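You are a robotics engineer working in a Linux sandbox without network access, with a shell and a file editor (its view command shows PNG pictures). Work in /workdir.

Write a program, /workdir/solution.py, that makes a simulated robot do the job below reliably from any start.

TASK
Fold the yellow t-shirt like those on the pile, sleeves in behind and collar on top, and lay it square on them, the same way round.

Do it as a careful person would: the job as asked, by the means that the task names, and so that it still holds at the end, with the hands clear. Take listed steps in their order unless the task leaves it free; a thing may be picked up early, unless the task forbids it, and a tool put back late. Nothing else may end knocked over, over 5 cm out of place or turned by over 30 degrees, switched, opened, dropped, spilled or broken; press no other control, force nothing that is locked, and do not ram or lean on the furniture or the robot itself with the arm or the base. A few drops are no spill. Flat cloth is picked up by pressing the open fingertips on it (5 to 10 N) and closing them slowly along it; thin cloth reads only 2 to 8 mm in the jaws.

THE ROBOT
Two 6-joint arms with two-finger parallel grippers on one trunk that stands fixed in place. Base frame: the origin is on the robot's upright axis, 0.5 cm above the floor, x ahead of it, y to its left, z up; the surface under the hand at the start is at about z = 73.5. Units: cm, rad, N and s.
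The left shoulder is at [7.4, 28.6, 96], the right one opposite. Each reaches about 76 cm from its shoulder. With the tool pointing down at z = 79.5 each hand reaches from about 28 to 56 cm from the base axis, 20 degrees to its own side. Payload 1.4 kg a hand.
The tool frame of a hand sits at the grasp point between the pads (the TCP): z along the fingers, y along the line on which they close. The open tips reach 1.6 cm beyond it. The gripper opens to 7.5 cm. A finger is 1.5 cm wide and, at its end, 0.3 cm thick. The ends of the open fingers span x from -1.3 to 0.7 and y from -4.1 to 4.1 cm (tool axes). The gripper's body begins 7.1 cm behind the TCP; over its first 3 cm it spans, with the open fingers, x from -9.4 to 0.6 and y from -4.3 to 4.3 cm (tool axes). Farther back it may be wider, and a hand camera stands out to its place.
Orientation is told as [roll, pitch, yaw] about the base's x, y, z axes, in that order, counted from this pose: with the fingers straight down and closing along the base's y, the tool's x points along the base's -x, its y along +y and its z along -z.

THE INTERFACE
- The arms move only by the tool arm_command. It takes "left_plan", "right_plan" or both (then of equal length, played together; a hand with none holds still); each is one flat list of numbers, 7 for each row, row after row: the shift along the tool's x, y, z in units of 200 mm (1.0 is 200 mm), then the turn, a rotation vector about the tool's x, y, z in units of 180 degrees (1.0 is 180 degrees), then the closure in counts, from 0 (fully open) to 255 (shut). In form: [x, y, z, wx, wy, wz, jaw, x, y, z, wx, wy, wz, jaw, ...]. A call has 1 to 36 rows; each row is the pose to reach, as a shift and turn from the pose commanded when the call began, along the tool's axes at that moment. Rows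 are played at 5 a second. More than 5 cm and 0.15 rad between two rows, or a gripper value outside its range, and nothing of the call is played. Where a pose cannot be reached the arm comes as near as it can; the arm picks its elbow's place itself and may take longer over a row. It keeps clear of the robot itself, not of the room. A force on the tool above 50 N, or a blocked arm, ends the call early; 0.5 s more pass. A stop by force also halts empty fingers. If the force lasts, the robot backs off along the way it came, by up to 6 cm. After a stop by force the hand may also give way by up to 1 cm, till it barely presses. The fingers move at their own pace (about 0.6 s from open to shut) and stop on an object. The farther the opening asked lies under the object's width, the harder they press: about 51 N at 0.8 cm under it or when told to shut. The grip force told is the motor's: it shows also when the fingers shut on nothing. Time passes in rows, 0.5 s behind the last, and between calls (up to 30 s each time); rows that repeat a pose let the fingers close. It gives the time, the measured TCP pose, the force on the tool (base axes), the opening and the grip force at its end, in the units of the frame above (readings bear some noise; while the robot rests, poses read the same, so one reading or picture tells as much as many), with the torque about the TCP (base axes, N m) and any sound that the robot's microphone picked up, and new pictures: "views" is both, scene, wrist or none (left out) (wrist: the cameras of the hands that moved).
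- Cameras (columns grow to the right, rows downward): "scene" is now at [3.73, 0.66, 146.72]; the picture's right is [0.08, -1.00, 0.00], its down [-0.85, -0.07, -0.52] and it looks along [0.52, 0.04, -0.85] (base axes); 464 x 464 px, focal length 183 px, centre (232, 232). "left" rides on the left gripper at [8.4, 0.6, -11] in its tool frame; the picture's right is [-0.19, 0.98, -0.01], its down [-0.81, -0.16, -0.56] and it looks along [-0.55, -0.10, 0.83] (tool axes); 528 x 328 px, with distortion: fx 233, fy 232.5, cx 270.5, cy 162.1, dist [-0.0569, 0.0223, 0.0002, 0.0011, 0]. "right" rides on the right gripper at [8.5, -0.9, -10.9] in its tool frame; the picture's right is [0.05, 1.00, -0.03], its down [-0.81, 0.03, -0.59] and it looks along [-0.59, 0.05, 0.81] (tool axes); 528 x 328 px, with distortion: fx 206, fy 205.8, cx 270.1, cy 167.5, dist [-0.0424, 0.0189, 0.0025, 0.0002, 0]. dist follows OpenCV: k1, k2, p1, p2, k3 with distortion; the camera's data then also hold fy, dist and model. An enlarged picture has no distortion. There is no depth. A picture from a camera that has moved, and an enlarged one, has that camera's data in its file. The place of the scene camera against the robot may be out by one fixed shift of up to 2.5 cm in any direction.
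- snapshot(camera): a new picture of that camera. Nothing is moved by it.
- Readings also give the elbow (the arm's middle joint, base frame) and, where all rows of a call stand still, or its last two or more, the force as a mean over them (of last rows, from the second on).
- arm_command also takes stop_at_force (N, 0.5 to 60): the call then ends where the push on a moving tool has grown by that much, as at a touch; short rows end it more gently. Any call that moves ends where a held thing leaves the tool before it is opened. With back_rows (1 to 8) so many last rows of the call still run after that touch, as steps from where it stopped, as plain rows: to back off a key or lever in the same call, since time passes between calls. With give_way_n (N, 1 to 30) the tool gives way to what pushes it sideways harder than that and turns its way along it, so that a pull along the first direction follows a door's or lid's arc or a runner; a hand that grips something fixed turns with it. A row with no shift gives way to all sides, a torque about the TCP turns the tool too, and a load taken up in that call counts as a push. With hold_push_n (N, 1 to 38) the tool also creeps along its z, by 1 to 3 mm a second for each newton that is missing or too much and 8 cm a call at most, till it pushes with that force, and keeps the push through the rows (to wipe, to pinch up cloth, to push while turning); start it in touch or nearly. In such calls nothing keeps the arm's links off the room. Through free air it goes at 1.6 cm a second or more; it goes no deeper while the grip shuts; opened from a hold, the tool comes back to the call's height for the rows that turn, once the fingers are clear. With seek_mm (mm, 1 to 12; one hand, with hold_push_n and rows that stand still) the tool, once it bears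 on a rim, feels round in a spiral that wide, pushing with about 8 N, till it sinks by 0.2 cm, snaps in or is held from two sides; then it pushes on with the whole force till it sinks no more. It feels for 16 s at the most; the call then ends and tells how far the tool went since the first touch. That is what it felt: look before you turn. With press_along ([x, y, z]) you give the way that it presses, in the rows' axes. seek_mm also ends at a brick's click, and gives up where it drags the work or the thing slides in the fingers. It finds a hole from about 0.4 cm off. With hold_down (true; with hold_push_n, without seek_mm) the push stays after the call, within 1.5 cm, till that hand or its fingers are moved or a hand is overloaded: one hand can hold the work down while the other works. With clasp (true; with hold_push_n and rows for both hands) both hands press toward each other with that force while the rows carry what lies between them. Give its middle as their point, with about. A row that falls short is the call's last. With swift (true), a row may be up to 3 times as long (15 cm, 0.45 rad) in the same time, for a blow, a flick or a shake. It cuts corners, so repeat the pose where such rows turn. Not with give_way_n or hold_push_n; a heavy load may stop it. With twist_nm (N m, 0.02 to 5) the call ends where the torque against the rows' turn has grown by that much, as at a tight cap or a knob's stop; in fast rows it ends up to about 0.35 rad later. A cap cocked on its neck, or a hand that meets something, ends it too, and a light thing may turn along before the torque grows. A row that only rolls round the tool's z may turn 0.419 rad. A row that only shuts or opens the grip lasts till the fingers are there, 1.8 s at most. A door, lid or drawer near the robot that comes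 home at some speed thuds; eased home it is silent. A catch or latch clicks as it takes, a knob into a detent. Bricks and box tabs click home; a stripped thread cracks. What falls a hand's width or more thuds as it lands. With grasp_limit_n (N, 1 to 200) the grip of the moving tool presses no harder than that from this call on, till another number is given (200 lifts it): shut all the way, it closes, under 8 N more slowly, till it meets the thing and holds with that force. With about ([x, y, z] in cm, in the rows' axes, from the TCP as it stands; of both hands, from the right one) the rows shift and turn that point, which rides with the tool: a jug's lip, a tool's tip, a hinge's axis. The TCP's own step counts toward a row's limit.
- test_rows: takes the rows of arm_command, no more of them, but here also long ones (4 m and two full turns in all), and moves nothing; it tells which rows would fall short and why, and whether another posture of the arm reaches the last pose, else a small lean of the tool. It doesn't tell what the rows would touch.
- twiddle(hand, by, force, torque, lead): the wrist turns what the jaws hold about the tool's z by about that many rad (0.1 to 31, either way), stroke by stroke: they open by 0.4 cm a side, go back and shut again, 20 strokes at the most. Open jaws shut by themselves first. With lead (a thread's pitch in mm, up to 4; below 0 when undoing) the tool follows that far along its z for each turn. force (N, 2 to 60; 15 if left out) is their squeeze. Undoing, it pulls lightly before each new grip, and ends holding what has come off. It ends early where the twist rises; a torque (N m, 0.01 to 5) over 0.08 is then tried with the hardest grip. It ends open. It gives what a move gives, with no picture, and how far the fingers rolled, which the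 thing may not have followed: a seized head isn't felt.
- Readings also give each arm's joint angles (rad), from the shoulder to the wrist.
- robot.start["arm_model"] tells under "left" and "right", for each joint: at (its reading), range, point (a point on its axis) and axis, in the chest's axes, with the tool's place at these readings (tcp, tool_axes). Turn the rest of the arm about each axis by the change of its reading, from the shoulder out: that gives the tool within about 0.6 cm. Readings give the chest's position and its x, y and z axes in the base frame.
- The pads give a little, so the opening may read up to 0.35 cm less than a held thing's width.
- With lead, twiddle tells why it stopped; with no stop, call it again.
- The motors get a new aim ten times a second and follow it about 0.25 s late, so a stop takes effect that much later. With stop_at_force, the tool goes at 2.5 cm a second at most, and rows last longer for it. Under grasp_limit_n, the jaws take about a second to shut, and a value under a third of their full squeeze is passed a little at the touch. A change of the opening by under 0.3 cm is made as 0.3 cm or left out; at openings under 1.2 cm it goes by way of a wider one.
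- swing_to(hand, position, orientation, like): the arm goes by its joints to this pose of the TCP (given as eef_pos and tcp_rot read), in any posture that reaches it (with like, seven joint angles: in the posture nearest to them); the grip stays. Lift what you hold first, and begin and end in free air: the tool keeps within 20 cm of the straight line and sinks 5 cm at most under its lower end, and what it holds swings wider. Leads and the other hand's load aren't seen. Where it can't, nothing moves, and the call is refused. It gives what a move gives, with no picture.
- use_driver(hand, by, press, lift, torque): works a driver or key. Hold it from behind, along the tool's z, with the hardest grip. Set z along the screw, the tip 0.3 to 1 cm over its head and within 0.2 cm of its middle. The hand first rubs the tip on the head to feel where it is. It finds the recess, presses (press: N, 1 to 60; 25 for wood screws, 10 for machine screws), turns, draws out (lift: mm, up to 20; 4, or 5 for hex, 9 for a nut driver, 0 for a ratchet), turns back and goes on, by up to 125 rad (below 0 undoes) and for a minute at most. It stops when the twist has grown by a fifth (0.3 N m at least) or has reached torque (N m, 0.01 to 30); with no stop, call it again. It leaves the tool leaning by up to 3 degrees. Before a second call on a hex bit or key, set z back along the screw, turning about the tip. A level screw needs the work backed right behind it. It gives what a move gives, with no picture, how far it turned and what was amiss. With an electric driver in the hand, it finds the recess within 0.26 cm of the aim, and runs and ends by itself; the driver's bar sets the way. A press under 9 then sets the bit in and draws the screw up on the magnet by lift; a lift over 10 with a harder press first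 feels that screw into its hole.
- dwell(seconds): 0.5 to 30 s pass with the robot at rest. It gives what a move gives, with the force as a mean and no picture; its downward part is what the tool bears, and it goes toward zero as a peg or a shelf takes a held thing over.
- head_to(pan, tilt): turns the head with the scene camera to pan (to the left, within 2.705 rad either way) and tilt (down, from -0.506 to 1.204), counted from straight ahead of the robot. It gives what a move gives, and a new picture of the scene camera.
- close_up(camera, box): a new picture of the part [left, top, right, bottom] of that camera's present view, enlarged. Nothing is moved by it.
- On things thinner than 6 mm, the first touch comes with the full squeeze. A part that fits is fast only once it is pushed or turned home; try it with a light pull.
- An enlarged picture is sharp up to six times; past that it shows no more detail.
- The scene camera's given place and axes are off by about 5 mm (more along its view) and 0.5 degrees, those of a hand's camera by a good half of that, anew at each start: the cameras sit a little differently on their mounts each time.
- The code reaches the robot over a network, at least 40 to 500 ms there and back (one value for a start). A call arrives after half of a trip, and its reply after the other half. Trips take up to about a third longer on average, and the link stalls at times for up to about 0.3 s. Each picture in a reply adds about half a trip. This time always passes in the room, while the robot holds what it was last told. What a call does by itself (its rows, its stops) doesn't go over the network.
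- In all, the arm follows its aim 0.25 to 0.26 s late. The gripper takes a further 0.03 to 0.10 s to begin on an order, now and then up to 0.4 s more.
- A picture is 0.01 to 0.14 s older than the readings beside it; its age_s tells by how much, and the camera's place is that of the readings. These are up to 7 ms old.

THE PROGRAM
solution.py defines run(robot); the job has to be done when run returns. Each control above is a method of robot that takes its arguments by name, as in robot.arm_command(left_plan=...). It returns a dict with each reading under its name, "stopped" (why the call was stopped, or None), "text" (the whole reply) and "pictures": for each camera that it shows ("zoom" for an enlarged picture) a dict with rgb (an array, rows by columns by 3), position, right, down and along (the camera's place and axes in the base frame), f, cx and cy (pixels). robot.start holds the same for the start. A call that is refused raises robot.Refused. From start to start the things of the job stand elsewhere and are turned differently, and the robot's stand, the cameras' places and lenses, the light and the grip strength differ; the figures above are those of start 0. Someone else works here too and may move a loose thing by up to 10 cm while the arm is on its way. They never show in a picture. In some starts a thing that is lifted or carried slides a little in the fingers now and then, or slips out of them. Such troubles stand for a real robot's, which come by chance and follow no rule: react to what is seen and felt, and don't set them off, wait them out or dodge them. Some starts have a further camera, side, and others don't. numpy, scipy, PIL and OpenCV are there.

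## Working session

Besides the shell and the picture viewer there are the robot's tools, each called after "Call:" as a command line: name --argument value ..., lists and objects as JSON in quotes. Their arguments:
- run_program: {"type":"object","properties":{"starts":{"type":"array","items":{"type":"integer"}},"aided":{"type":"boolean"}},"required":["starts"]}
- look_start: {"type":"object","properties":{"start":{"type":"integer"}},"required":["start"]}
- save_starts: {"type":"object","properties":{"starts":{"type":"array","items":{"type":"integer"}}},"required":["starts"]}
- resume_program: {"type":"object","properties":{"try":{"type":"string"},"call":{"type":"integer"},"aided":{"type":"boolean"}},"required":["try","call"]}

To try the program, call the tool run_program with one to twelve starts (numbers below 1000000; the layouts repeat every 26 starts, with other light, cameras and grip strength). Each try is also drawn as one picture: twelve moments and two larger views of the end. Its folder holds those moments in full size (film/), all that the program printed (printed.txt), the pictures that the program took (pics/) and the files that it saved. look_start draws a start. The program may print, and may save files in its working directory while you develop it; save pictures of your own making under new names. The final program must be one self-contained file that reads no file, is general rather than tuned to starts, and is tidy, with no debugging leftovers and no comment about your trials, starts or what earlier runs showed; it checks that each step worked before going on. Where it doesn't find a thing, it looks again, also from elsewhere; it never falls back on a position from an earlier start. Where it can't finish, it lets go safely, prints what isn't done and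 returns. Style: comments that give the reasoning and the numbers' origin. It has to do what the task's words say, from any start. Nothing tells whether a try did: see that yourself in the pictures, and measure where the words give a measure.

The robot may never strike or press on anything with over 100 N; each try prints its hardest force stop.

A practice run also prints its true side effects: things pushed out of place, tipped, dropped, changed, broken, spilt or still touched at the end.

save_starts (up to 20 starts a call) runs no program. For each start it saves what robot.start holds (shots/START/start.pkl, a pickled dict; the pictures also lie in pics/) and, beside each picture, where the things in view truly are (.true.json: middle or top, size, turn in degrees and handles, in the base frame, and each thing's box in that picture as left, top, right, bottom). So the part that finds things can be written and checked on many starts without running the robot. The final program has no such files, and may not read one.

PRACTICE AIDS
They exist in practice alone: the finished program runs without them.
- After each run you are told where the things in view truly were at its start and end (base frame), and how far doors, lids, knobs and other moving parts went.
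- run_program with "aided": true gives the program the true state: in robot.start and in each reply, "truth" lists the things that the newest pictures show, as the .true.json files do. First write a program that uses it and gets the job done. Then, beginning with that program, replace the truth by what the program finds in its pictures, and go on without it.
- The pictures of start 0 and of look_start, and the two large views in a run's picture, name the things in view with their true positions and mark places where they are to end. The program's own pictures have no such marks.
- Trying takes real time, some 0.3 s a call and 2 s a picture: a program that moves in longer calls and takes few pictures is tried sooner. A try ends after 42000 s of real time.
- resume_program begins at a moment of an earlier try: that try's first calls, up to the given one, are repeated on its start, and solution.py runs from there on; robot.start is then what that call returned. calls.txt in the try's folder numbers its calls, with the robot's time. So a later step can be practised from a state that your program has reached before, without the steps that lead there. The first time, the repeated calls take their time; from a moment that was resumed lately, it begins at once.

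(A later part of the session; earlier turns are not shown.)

View /workdir/dev/v.png

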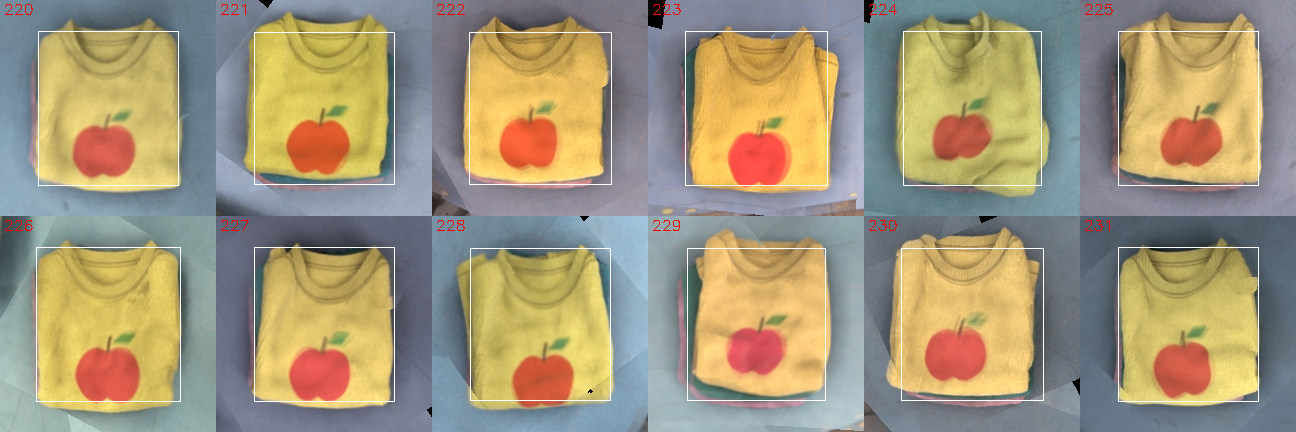

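```bash
cd /workdir; cmp solution.py dev/old/final_041.py && echo same; wc solution.py; ls runs | tail -15; cat runs/042_start224/printed.txt; cat runs/042_start230/printed.txt
```

```text
same
  998  7454 56368 solution.py
040_start216
040_start5025
040_start5042
042_start220
042_start221
042_start222
042_start223
042_start224
042_start225
042_start226
042_start227
042_start228
042_start229
042_start230
042_start231
The shirt lies on the pile: its size is off by 2.3 cm, its edges by up to 1.6 cm, and cloth sticks out by up to 1.2 cm.
Looking again: the shirt has moved.
Looking again: the shirt has moved.
The shirt lies on the pile: its size is off by 1.1 cm, its edges by up to 1.5 cm, and cloth sticks out by up to 1.3 cm.
```

```bash
cd /workdir; sed -n 1,520p solution.py
```

```text
"""Fold the yellow t-shirt like those on the pile and lay it on them.

The shirt is lifted along one fold line and laid face down, which tucks that side in.  The other side is folded
over, then the hem, and the bundle is turned over on its way to the pile, so that the collar ends on top.
Only the hands' cameras are used: they see the work from close by and from any side.

Lengths are in cm, angles in rad, forces in N.  Places on the shirt are (u, v): u from the hem toward the collar,
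v to the left of that direction.
"""
import re

import cv2
import numpy as np
from scipy import ndimage
from scipy.optimize import least_squares

HANDS = ('left', 'right')
SIDE = {'left': 1, 'right': -1}
UP = np.array([0., 0., 1.])
TIP = np.array([-.3, 0., 1.6])  # the middle between the fingertips, in the tool's axes
OPEN = 7.5  # the jaws' full opening
HELD = .05  # empty jaws read 0, one layer of the shirt 0.1, a ridge of it 0.2
PILE_RIM = 3.  # the height at which the upper of two folded shirts is widest
LEAST_AREA = 150  # square cm: a patch under half a folded shirt's size is no garment
NEAT, STICKING = 2.5, 1.5  # the task's limits for a fold's size and edges, and for what sticks out of it


class Failed(Exception):
    """A step did not work and could not be made good."""


class Again(Failed):
    """A step did not work, but may after a new look."""


# ---------------------------------------------------------------- geometry

def rot(vector):
    return cv2.Rodrigues(np.asarray(vector, float))[0]


def rotvec(matrix):
    return cv2.Rodrigues(matrix)[0].ravel()


def wrap(angle):
    return (angle + np.pi) % (2 * np.pi) - np.pi


def tool(yaw, tilt=0., roll=0.):
    """The tool's axes; a positive tilt leans the fingertips toward the yaw's direction."""
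    return rot([0, 0, yaw]) @ rot([0, -tilt, 0]) @ rot([roll, 0, 0]) @ np.diag([-1., 1., -1.])


def inward(hand, ahead, tilt):
    """Jaws that close along `ahead`, the wrist leaning out to its own side and so clear of the other hand."""
    return tool(ahead - SIDE[hand] * np.pi / 2, tilt)


def off_body(tip, turn, opening):
    """This pose, shifted and leant away as far as it takes to stay off the plate that the arms stand on."""
    def from_plate(points):  # it reaches to x = 16 and y = 44 either way, and there is room to lean in above z = 93
        x, y, z = np.transpose(points)
        return np.array([np.maximum(x + np.maximum(z - 93, 0) - 16, 0), y - np.clip(y, -44, 44), 0 * z])

    tip = np.maximum(tip, (16.5, -np.inf, -np.inf))
    room = np.linalg.norm(from_plate(tip))
    away = from_plate(tip) / room
    tip = tip + away * max(2.5 + opening / 2 - room, 0)
    # The ends of the gripper's rail and the back of its camera, from the fingertips.
    corners = np.array([(x, y, -10) for x in (-9, 1) for y in (-7, 7)] + [(11, y, -12.6) for y in (-2.5, 2.5)])
    for lean in np.arange(0, 1, .02):
        leant = rot(np.cross(UP, away) * lean) @ turn
        if np.linalg.norm(from_plate(tip + corners @ leant.T), axis=0).min() > 1.5:
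            break
    return tip, leant


def read_pose(reading, hand):
    roll, pitch, yaw = reading[hand + '_tcp_rot']
    return np.array(reading[hand + '_eef_pos'], float), tool(yaw, -pitch, roll)


def steps(was, then, pace, turn_pace):
    """Even steps from one (place, axes, numbers...) of each hand to the next."""
    turns = {hand: rotvec(was[hand][1].T @ then[hand][1]) for hand in was}
    count = 1 + int(max(max(np.linalg.norm(then[hand][0] - was[hand][0]) / pace,
                            np.linalg.norm(turns[hand]) / turn_pace) for hand in was))
    for t in np.arange(1, count + 1) / count:
        yield {hand: tuple(a @ rot(turns[hand] * t) if np.ndim(a) == 2 else a + (b - a) * t
                           for a, b in zip(was[hand], then[hand])) for hand in was}


class Frame:
    """A level frame: its origin, and the direction of its u axis."""

    def __init__(self, origin, yaw):
        self.origin, self.yaw = np.array(origin, float), yaw
        self.axes = rot(UP * yaw)
        self.u, self.v = self.axes[:, 0], self.axes[:, 1]

    def at(self, u, v=0., z=0.):
        return self.origin + self.axes @ [u, v, z]

    def local(self, points):
        return (points - self.origin) @ self.axes

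    def toward(self, other, part):
        return Frame(self.origin + part * (other.origin - self.origin), self.yaw + part * wrap(other.yaw - self.yaw))

    def near(self, other, distance, angle):
        return np.linalg.norm((other.origin - self.origin)[:2]) < distance and abs(wrap(other.yaw - self.yaw)) < angle


# ---------------------------------------------------------------- the arms

class Arm:
    """One arm's kinematics, with what calibration finds wrong in its readings."""

    STIFFNESS = 100. * np.array([80, 80, 80, 20, 10, 10])  # N cm/rad: a push's force over the joints' lag
    # Kept off the joints' stops; the elbow farther, as a straight arm cannot press or give way.
    MARGIN = np.array([.05, .05, .42, .06, .05, .06])

    def __init__(self, start, hand):
        model = start['arm_model'][hand]
        self.hand = hand
        self.real = [i for i, (low, high) in enumerate(model['range']) if high > low]
        self.home, self.range, points, axes = (np.array(model[key], float)[self.real]
                                               for key in ('at', 'range', 'point', 'axis'))
        chest, turn = np.array(start['chest position']), np.array(start['chest axes'])
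        self.points = points @ turn + chest
        self.axes = axes @ turn / np.linalg.norm(axes, axis=1)[:, None]
        self.tcp = np.array(model['tcp']) @ turn + chest
        self.tool_axes = rot(rotvec((np.array(model['tool_axes']) @ turn).T @ tool(0))) @ tool(0)
        self.error = np.zeros(15)  # the joints' zeros (6), the base's shift (3), the camera's shift and turn (6)
        self.margin = self.MARGIN + [0, 0, 0, .2, 0, 0]  # wider while the wrist's zero is unknown
        self.rest(start, start[hand + '_opening'])

    def correct(self, error):
        self.error, self.margin = error, self.MARGIN
        self.wish = (*self.fingertips(self.guess), *self.wish[2:])

    def rest(self, reading, opening):
        """At the start and after a stop, the commanded pose is the measured one."""
        self.aim = (*read_pose(reading, self.hand), opening)  # the last command, from which the rows count
        self.resume(reading)

    def resume(self, reading):
        """Plan on from where the arm stands."""
        self.guess = self.angles(reading)
        self.wish = (*self.fingertips(self.guess), self.aim[2], 0.)  # what the last command was to bring about

    def angles(self, reading):
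        return np.array(reading[self.hand + '_joint angles'])[self.real]

    def bearing(self, point):
        """The direction of a point from the shoulder."""
        x, y, _ = point - self.points[0]
        return np.arctan2(y, x)

    def twist(self, point, turn):
        """About how far the wrist is rolled from the middle of its range in this pose."""
        return wrap(np.arctan2(-turn[0, 1], turn[1, 1]) - self.bearing(point))

    def chain(self, angles):
        """The TCP, the tool's axes and the Jacobian at the fingertips."""
        turn, shift, points, axes = np.eye(3), np.zeros(3), [], []
        for point, axis, angle in zip(self.points, self.axes, angles - self.home):
            points.append(turn @ point + shift)
            axes.append(turn @ axis)
            turn = turn @ rot(axis * angle)
            shift = points[-1] - turn @ point
        tcp, turn, axes = turn @ self.tcp + shift, turn @ self.tool_axes, np.array(axes)
        return tcp, turn, np.hstack([np.cross(axes, tcp + turn @ TIP - points), axes]).T

    def fingertips(self, angles):
        """Where the fingertips truly are at these readings, and the tool's true axes."""
        tcp, turn, _ = self.chain(angles + self.error[:6])
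        return tcp + turn @ TIP + self.error[6:9], turn

    def solve(self, tip, turn, press=0.):
        """Joint readings that put the fingertips at `tip`, leaning the tool only as far as reach demands."""
        zero = self.error[:6]
        low = self.range[:, 0] - np.minimum(zero, 0) + self.margin  # the stops bind readings and true angles alike
        high = self.range[:, 1] - np.maximum(zero, 0) - self.margin
        weight = np.diag([1, 1, 1, 3, 3, 3])  # a lean of 1 rad weighs as much as a miss of 3 cm

        def miss(angles):
            at, now = self.fingertips(angles)
            return weight @ np.r_[at - tip, rotvec(now @ turn.T)]

        def slope(angles):
            return weight @ self.chain(angles + zero)[2]

        fit = least_squares(miss, np.clip(self.guess, low + .01, high - .01), slope, bounds=(low, high),
                            xtol=1e-4, ftol=1e-3, gtol=1e-3, max_nfev=60)
        if np.linalg.norm(fit.fun[:3]) > 1.5:
            raise Failed(f'the {self.hand} hand cannot reach {np.round(tip)}')
        self.guess = fit.x
        return fit.x - press * fit.jac[2] / self.STIFFNESS  # soft joints press by being aimed past the touch

    def aim_for(self, wish):
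        """The pose to command so that the fingertips truly come to the one wished for."""
        tip, turn, opening, press = self.wish = wish
        return (*self.chain(self.solve(*off_body(tip, turn, opening), press))[:2], opening)


class Hands:
    """Moves the fingertips in true (calibrated) coordinates."""

    def __init__(self, robot):
        self.robot = robot
        self.reading = dict(robot.start)
        self.arm = {hand: Arm(robot.start, hand) for hand in HANDS}

    def where(self, hand):
        return self.arm[hand].fingertips(self.arm[hand].angles(self.reading))

    def gap(self, hand):
        return self.reading[hand + '_opening']

    def touching(self, hand):
        return self.reading[hand + '_ft_force'][2] > 3  # in free air the joints' friction reads up to 2 N

    def move(self, ways, pace=4.5):
        """Follow, for each hand, equally many (tip, axes, opening[, press]), at `pace` cm a row at the most."""
        aims = []
        for stage in zip(*ways.values()):
            was = {hand: self.arm[hand].wish for hand in ways}
            for wishes in steps(was, {hand: (*wish, 0.)[:4] for hand, wish in zip(ways, stage)}, pace, .135):
                aims.append({hand: self.arm[hand].aim_for(wishes[hand]) for hand in ways})
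        shortfalls = 0
        while aims:
            rows = [{hand: self.arm[hand].aim for hand in ways}]
            for aim in aims:
                rows += steps(rows[-1], aim, 4.95, .148)  # the limits of a row
            played = rows[1:37]
            reply = self.play(played)
            short = re.search(r'out of reach.*?row (\d+)', reply['text'])  # such a row is the call's last
            if short:
                played, shortfalls = played[:int(short[1])], shortfalls + 1
            if reply['stopped'] or shortfalls > 6:
                for hand in ways:
                    self.arm[hand].rest(reply, played[0][hand][2])
                raise Again(f'a move ended early: {reply["stopped"] or "out of reach"}')
            for hand, aim in played[-1].items():
                self.arm[hand].aim = aim
            aims = rows[1 + len(played):]

    def go(self, poses):
        """Travel through free air, turning each wrist the way that stays inside its range."""
        ways = {}
        for hand, pose in poses.items():
            arm = self.arm[hand]
            twists = [arm.twist(*end[:2]) for end in (arm.wish, pose)]
            middle = (arm.wish[0] + pose[0]) / 2
            turn = arm.wish[1] @ rot(rotvec(arm.wish[1].T @ pose[1]) / 2)
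            if np.ptp(twists) >= 2:  # the shorter way round might lead through the wrist's stop
                turn = tool(arm.bearing(middle) + np.mean(twists), .1)
            ways[hand] = [(middle, turn, pose[2]), pose]
        self.move(ways)

    def play(self, rows):
        """Send poses as one call, in its units: 20 cm, half a turn, and 255 counts for shut."""
        plans = {}
        for hand in rows[0]:
            origin, axes, _ = self.arm[hand].aim
            plan = [(*(tcp - origin) @ axes / 20, *rotvec(axes.T @ turn) / np.pi,
                     np.clip(255 * (1 - opening / OPEN), 0, 255)) for tcp, turn, opening in (row[hand] for row in rows)]
            plans[hand + '_plan'] = np.ravel(plan).tolist()
        reply = self.robot.arm_command(**plans)
        self.reading.update(reply)
        return reply

    def look(self, hand):
        return View(self.robot.snapshot(camera=hand)['pictures'][hand], self.reading, self.arm[hand])


# ---------------------------------------------------------------- seeing

def largest(mask):
    labels, count = ndimage.label(mask)
    return labels == 1 + np.bincount(labels.ravel(), minlength=2)[1:].argmax()


class View:
    """A picture of a hand's camera, with its pixels sorted by colour."""

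    def __init__(self, picture, reading, arm):
        self.arm, self.angles = arm, arm.angles(reading)
        tcp, turn = read_pose(reading, arm.hand)
        self.mount = ((np.array(picture['position']) - tcp) @ turn,
                      turn.T @ np.array([picture[key] for key in ('right', 'down', 'along')]).T)
        self.lens = np.array([[picture['f'], 0, picture['cx'] - .5],
                              [0, picture.get('fy', picture['f']), picture['cy'] - .5], [0, 0, 1]])
        self.distortion = np.array(picture.get('dist', np.zeros(5)), float)
        self.rgb = np.asarray(picture['rgb'])
        gripper = self.gripper(reading[arm.hand + '_opening'])
        self.clear = ndimage.binary_erosion(~gripper, iterations=9, border_value=1)
        # Ratios of the channels do not mind shade, and the grey gripper gives the colour cast.
        logs = np.log(cv2.GaussianBlur(self.rgb.astype(np.float32), (0, 0), .8) + 4)
        red, yellow = (x - np.median(x[gripper]) for x in (logs[..., 0] - logs[..., 1], logs[..., 1] - logs[..., 2]))
        # In yellow the shirt reads 0.4 to 0.8, wood 0.2 and the table below 0; its edge lies at half its own level.
        core = largest((yellow > .3) & (red < .35) & self.clear)
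        level = np.median(yellow[core]) if core.any() else 1.
        self.printed = (red > .35) & (red + yellow > .45)  # the red print on the chest
        self.shirt = (yellow > .52 * level) & (red < .35) | self.printed
        # Most of what is more blue than red is the table.  The pile's teal top is no redder than that, and greener
        # by 0.15 to 0.6 with the light and the dyes, while the table itself varies by 0.05.
        cool = (red + yellow < -.06) & self.clear
        greener, redder = (x - np.percentile(x[cool] if cool.any() else x, 40) for x in (yellow - red, red))
        teal = cv2.GaussianBlur(greener * (redder < .03), (0, 0), .8)
        core = largest(ndimage.binary_opening((teal > .08) & self.clear, iterations=3))
        level = np.median(teal[core]) if core.any() else 1.
        self.pile = ndimage.binary_fill_holes(ndimage.binary_opening(teal > max(.42 * level, .06), iterations=2))
        self.shade = logs[..., 1]

    def gripper(self, opening):
        """The pixels of the fingers and the gripper's body, from their stated measures."""
        finger = [(x, opening / 2 + y, z) for z, xs, ys in ((1.8, (-1.5, .9), (0, .5)), (-7.1, (-9.4, .9), (-.2, 2.6)))
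                  for x in xs for y in ys]
        body = [(x, y, z) for x in (-9.4, .6) for y in (-6, 6) for z in (-6.4, -10)]
        mask = np.zeros(self.rgb.shape[:2], np.uint8)
        for corners in (np.array(finger), np.array(finger) * [1, -1, 1], np.array(body)):
            pixels, seen = self.pixels((corners - self.mount[0]) @ self.mount[1])
            cv2.fillConvexPoly(mask, cv2.convexHull(np.int32(pixels[seen])), 1)
        return mask > 0

    def pixels(self, points):
        """Pixels of points given in the camera's axes, and which of them the lens model covers."""
        depth = np.maximum(points[..., 2], 1e-3)
        x, y = (np.clip(points[..., i] / depth, -3, 3) for i in (0, 1))
        r = x * x + y * y
        k1, k2, p1, p2, k3 = self.distortion
        gain = 1 + r * (k1 + r * (k2 + r * k3))
        bent = np.stack([x * gain + 2 * p1 * x * y + p2 * (r + 2 * x * x),
                         y * gain + 2 * p2 * x * y + p1 * (r + 2 * y * y)], -1)
        return bent @ self.lens[:2, :2] + self.lens[:2, 2], r < 3.5

    def rays(self, pixels):
        flat = cv2.undistortPoints(np.float64(pixels).reshape(-1, 1, 2), self.lens, self.distortion)[:, 0]
        return np.c_[flat, np.ones(len(flat))]

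    def camera(self, error=None):
        """The camera's true place and axes."""
        error = self.arm.error if error is None else error
        tcp, turn, _ = self.arm.chain(self.angles + error[:6])
        return tcp + error[6:9] + turn @ (self.mount[0] + error[9:12]), turn @ rot(error[12:]) @ self.mount[1]

    def sample(self, layer, points):
        """What a layer of this picture shows at a grid of points; 0 outside the picture."""
        place, axes = self.camera()
        pixels, seen = self.pixels((points - place) @ axes)
        pixels[~seen] = -9
        return cv2.remap(np.float32(layer), np.float32(pixels), None, cv2.INTER_LINEAR)

    def outline(self):
        """Rays to the shirt's edge, as far as the picture shows it."""
        shirt = largest(ndimage.binary_opening(self.shirt & self.clear, iterations=2))
        if shirt.sum() < 2000:
            return np.zeros((0, 3))
        edge = max(cv2.findContours(np.uint8(shirt), cv2.RETR_EXTERNAL, cv2.CHAIN_APPROX_NONE)[0], key=len)[::4, 0]
        edge = edge[ndimage.binary_erosion(self.clear, iterations=3)[edge[:, 1], edge[:, 0]]]
        return self.rays(edge) if len(edge) else np.zeros((0, 3))


def on_level(camera, rays, height):
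    """Where a camera's rays meet a level plane, and at what depth."""
    rays = rays @ camera[1].T
    depth = (height - camera[0][2]) / np.minimum(rays[:, 2], -.1)
    return camera[0] + rays * depth[:, None], depth


class Cut:
    """The outline of a t-shirt that lies flat."""

    # Half of it, as measured in a picture from above: hem corner, armpit, the cuff's two ends, top of the armhole,
    # foot, tip and dip of the collar.  Calibration fits its size and every corner anew.
    HALF = np.array([(0, 15.2), (23.3, 15.3), (21.9, 19), (30.5, 24.3), (35.7, 15.5),
                     (39.1, 6.9), (40.4, 5.2), (39.3, 2.3)])

    def __init__(self, half=HALF):
        self.half = half
        self.corners = np.r_[half, half[::-1] * [1, -1]]
        self.length, self.area = half[-1, 0], cv2.contourArea(np.float32(self.corners))

    def outside(self, points):
        """How far points (u, v) lie outside the outline; negative inside."""
        edges = np.roll(self.corners, -1, 0) - self.corners
        off = points[:, None, :2] - self.corners
        off -= np.clip((off * edges).sum(2) / (edges * edges).sum(1), 0, 1)[..., None] * edges
        nearest = (off * off).sum(2).argmin(1)
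        off, edge = off[np.arange(len(points)), nearest], edges[nearest]
        return np.hypot(*off.T) * np.sign(edge[:, 0] * off[:, 1] - edge[:, 1] * off[:, 0])

    def place(self, points, yaws):
        """The frame (origin mid-hem) in which this outline best fits the edge points, sought from several yaws."""
        middle, fits = np.percentile(points, (10, 90), axis=0).mean(0), []
        for yaw in yaws:
            frame = Frame(Frame(middle, yaw).at(-self.length / 2), yaw)
            for slack in (8, 8, 4, 4, 2, 2, 1, 1, .5, .5):  # what misses by more counts ever less
                local = frame.local(points)
                miss = self.outside(local)
                du, dv = ((self.outside(local + step) - miss) / .01 for step in np.eye(3)[:2] * .01)
                trust = (1 + (miss / slack) ** 2) ** -.5 * (np.hypot(du, dv) < 1.1)
                slope = np.c_[du, dv, dv * local[:, 0] - du * local[:, 1]]
                u, v, turn = np.linalg.lstsq(slope * trust[:, None], miss * trust, rcond=None)[0]
                frame = Frame(frame.at(u, v), frame.yaw + turn)
            fits.append((np.minimum(np.abs(self.outside(frame.local(points))), 4).mean(), frame))
        return min(fits, key=lambda fit: fit[0])[1]


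def adjust(views, height):
    """Fit both arms' errors and the flat shirt's place, height and cut to its outline in all the views.

    The readings come from the motors and can be degrees and centimetres out; one shirt seen from many postures shows
    by how much.  Returns the two errors, the shirt's frame, its cut, and each view's median miss in pixels.
    """
    # What each unknown may be out by.  The wrist's joints are the loose ones, and every view has some play of its own.
    arm_spread = np.r_[[.02] * 3, .2, .06, .06, [2.5] * 3, [.25] * 3, [.005] * 3, 1.]  # as Arm.error, and the blur
    shirt_spread = np.r_[20, 20, 1.5, .5, .05, [.3] * Cut.HALF.size]  # place, yaw, size, corners
    spread = np.r_[arm_spread, arm_spread, shirt_spread, [.005] * (6 * len(views))]
    shirt_part = 2 * len(arm_spread) + np.arange(len(shirt_spread))
    outlines = [view.outline() for view in views]
    rough = np.concatenate([on_level(view.camera(), rays, height)[0] for view, rays in zip(views, outlines)])
    first = Cut().place(rough[::5], np.arange(0, 2 * np.pi, np.pi / 6))

    def shirt_of(x):
        return Frame(first.origin + x[:3], first.yaw + x[3]), Cut((Cut.HALF + x[5:].reshape(-1, 2)) * (1 + x[4]))

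    def misses(view, rays, x):
        frame, cut = shirt_of(x[16:-6])
        points, depth = on_level(view.camera(x[:15] + np.r_[x[-6:], np.zeros(9)]), rays, frame.origin[2])
        return cut.outside(frame.local(points)) * view.lens[0, 0] / depth + x[15]  # x[15]: blur shifts the edge

    scaled = np.zeros(len(spread))
    for slack in (30, 20, 12, 12, 8, 8, 5, 5, 3, 3, 2, 2, 1.5, 1.5, 1.5):  # pixels
        # Neighbouring edge points err alike, so a dozen of them weigh as much as one expectation.
        normal, pull, left = 12 * np.eye(len(spread)), 12 * scaled, []
        for i, (view, rays) in enumerate(zip(views, outlines)):
            arm_part = len(arm_spread) * HANDS.index(view.arm.hand) + np.arange(len(arm_spread))
            own = np.r_[arm_part, shirt_part, shirt_part[-1] + 1 + 6 * i + np.arange(6)]
            x = (scaled * spread)[own]
            miss = misses(view, rays, x)
            left.append(np.median(np.abs(miss)))
            # What misses by far more than the slack is the outline of some other yellow thing, and must not pull.
            if left[-1] > 3 * slack:
                continue
            slope = np.array([misses(view, rays, x + step) - miss for step in np.diag(spread[own] * 1e-5)]) / 1e-5
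            trust = (np.abs(slope).max(0) < 1e3) / (1 + (miss / slack) ** 2) ** 2
            normal[np.ix_(own, own)] += slope * trust @ slope.T
            pull[own] += slope * trust @ miss
        scaled -= np.linalg.solve(normal, pull)
    found = scaled * spread
    return (found[:15], found[16:31]), *shirt_of(found[shirt_part]), np.array(left)


class Plan:
    """A level plane as several views show it, square by square, with the patch that one garment covers."""

    CELL = .15

    def __init__(self, views, middle, half, garment='shirt', agreement=.7):
        ticks = np.arange(half, -half, -self.CELL)
        self.views, self.middle, self.garment = views, middle, garment
        self.points = middle + np.dstack([*np.meshgrid(ticks, ticks, indexing='ij'), np.zeros((len(ticks),) * 2)])
        clear = [view.sample(view.clear, self.points) > .99 for view in views]
        votes = sum(view.sample(getattr(view, garment), self.points) * mask for view, mask in zip(views, clear))
        self.seen = np.any(clear, axis=0)
        # What stands above the plane falls elsewhere in each view, so the views must agree.
        agreed = ndimage.binary_opening(votes > agreement * sum(clear), iterations=2)
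        self.patch = ndimage.binary_fill_holes(largest(agreed))
        self.inside = self.points[self.patch]
        self.area = len(self.inside) * self.CELL ** 2

    def edge(self):
        edge = self.patch & ~ndimage.binary_erosion(self.patch)
        return self.points[edge & ndimage.binary_erosion(self.seen, iterations=3)][::3]

    def long_way(self, about):
        """The direction of the patch's length, of the two the one nearer to a given one."""
        x, y = np.linalg.eigh(np.cov(self.inside[:, :2].T))[1][:, 1]
        return about + wrap(2 * (np.arctan2(y, x) - about)) / 2

    def change(self, view, near, radius):
        """The area round a point in which a new view contradicts the patch, by more than parallax could."""
        clear, own, shirt = (view.sample(layer, self.points)
                             for layer in (view.clear, getattr(view, self.garment), view.shirt))
        counts = (clear > .99) & self.seen & (np.linalg.norm((self.points - near)[..., :2], axis=2) < radius)
        # The shirt in the hand may hide the pile.
        gone = (ndimage.distance_transform_edt(self.patch, self.CELL) > 1.5) & (np.maximum(own, shirt) < .5)
        come = (ndimage.distance_transform_edt(~self.patch, self.CELL) > 2.5) & (own > .5)
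        return (counts & (gone | come)).sum() * self.CELL ** 2


def reach(points, axis, sign, across):
    """How far a patch's points go along an axis (0: u, 1: v), one way, at a place on the other axis."""
    off = np.abs(points[:, 1 - axis] - across)
    return sign * (sign * points[off < off.min() + .3, axis]).max()


class Block:
    """The rectangle of a folded garment: its frame (origin in the middle), length and width."""

    def __init__(self, plan, yaw):
        points = plan.inside

        # Of the turns near the expected one, the right one makes the patch's profiles sharpest.
        def sharpness(turn):
            local = Frame(points.mean(0), turn).local(points[::3])
            bins = np.arange(-40, 40, .47)  # no multiple of the plan's squares, which would beat against them
            return sum(np.square(np.histogram(local[:, i], bins)[0], dtype=float).sum() for i in (0, 1))

        self.frame = Frame(points.mean(0), max(yaw + np.arange(-.6, .6, .013), key=sharpness))
        for _ in range(2):
            self.points = self.frame.local(points)
            slope = np.mean([np.polyfit(*self.border(1, sign), 1)[0] for sign in (-1, 1)])
            self.frame = Frame(self.frame.origin, self.frame.yaw + slope)
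        self.points = self.frame.local(points)
        ends = np.array([[np.median(self.border(axis, sign)[1]) for sign in (-1, 1)] for axis in (0, 1)])
```

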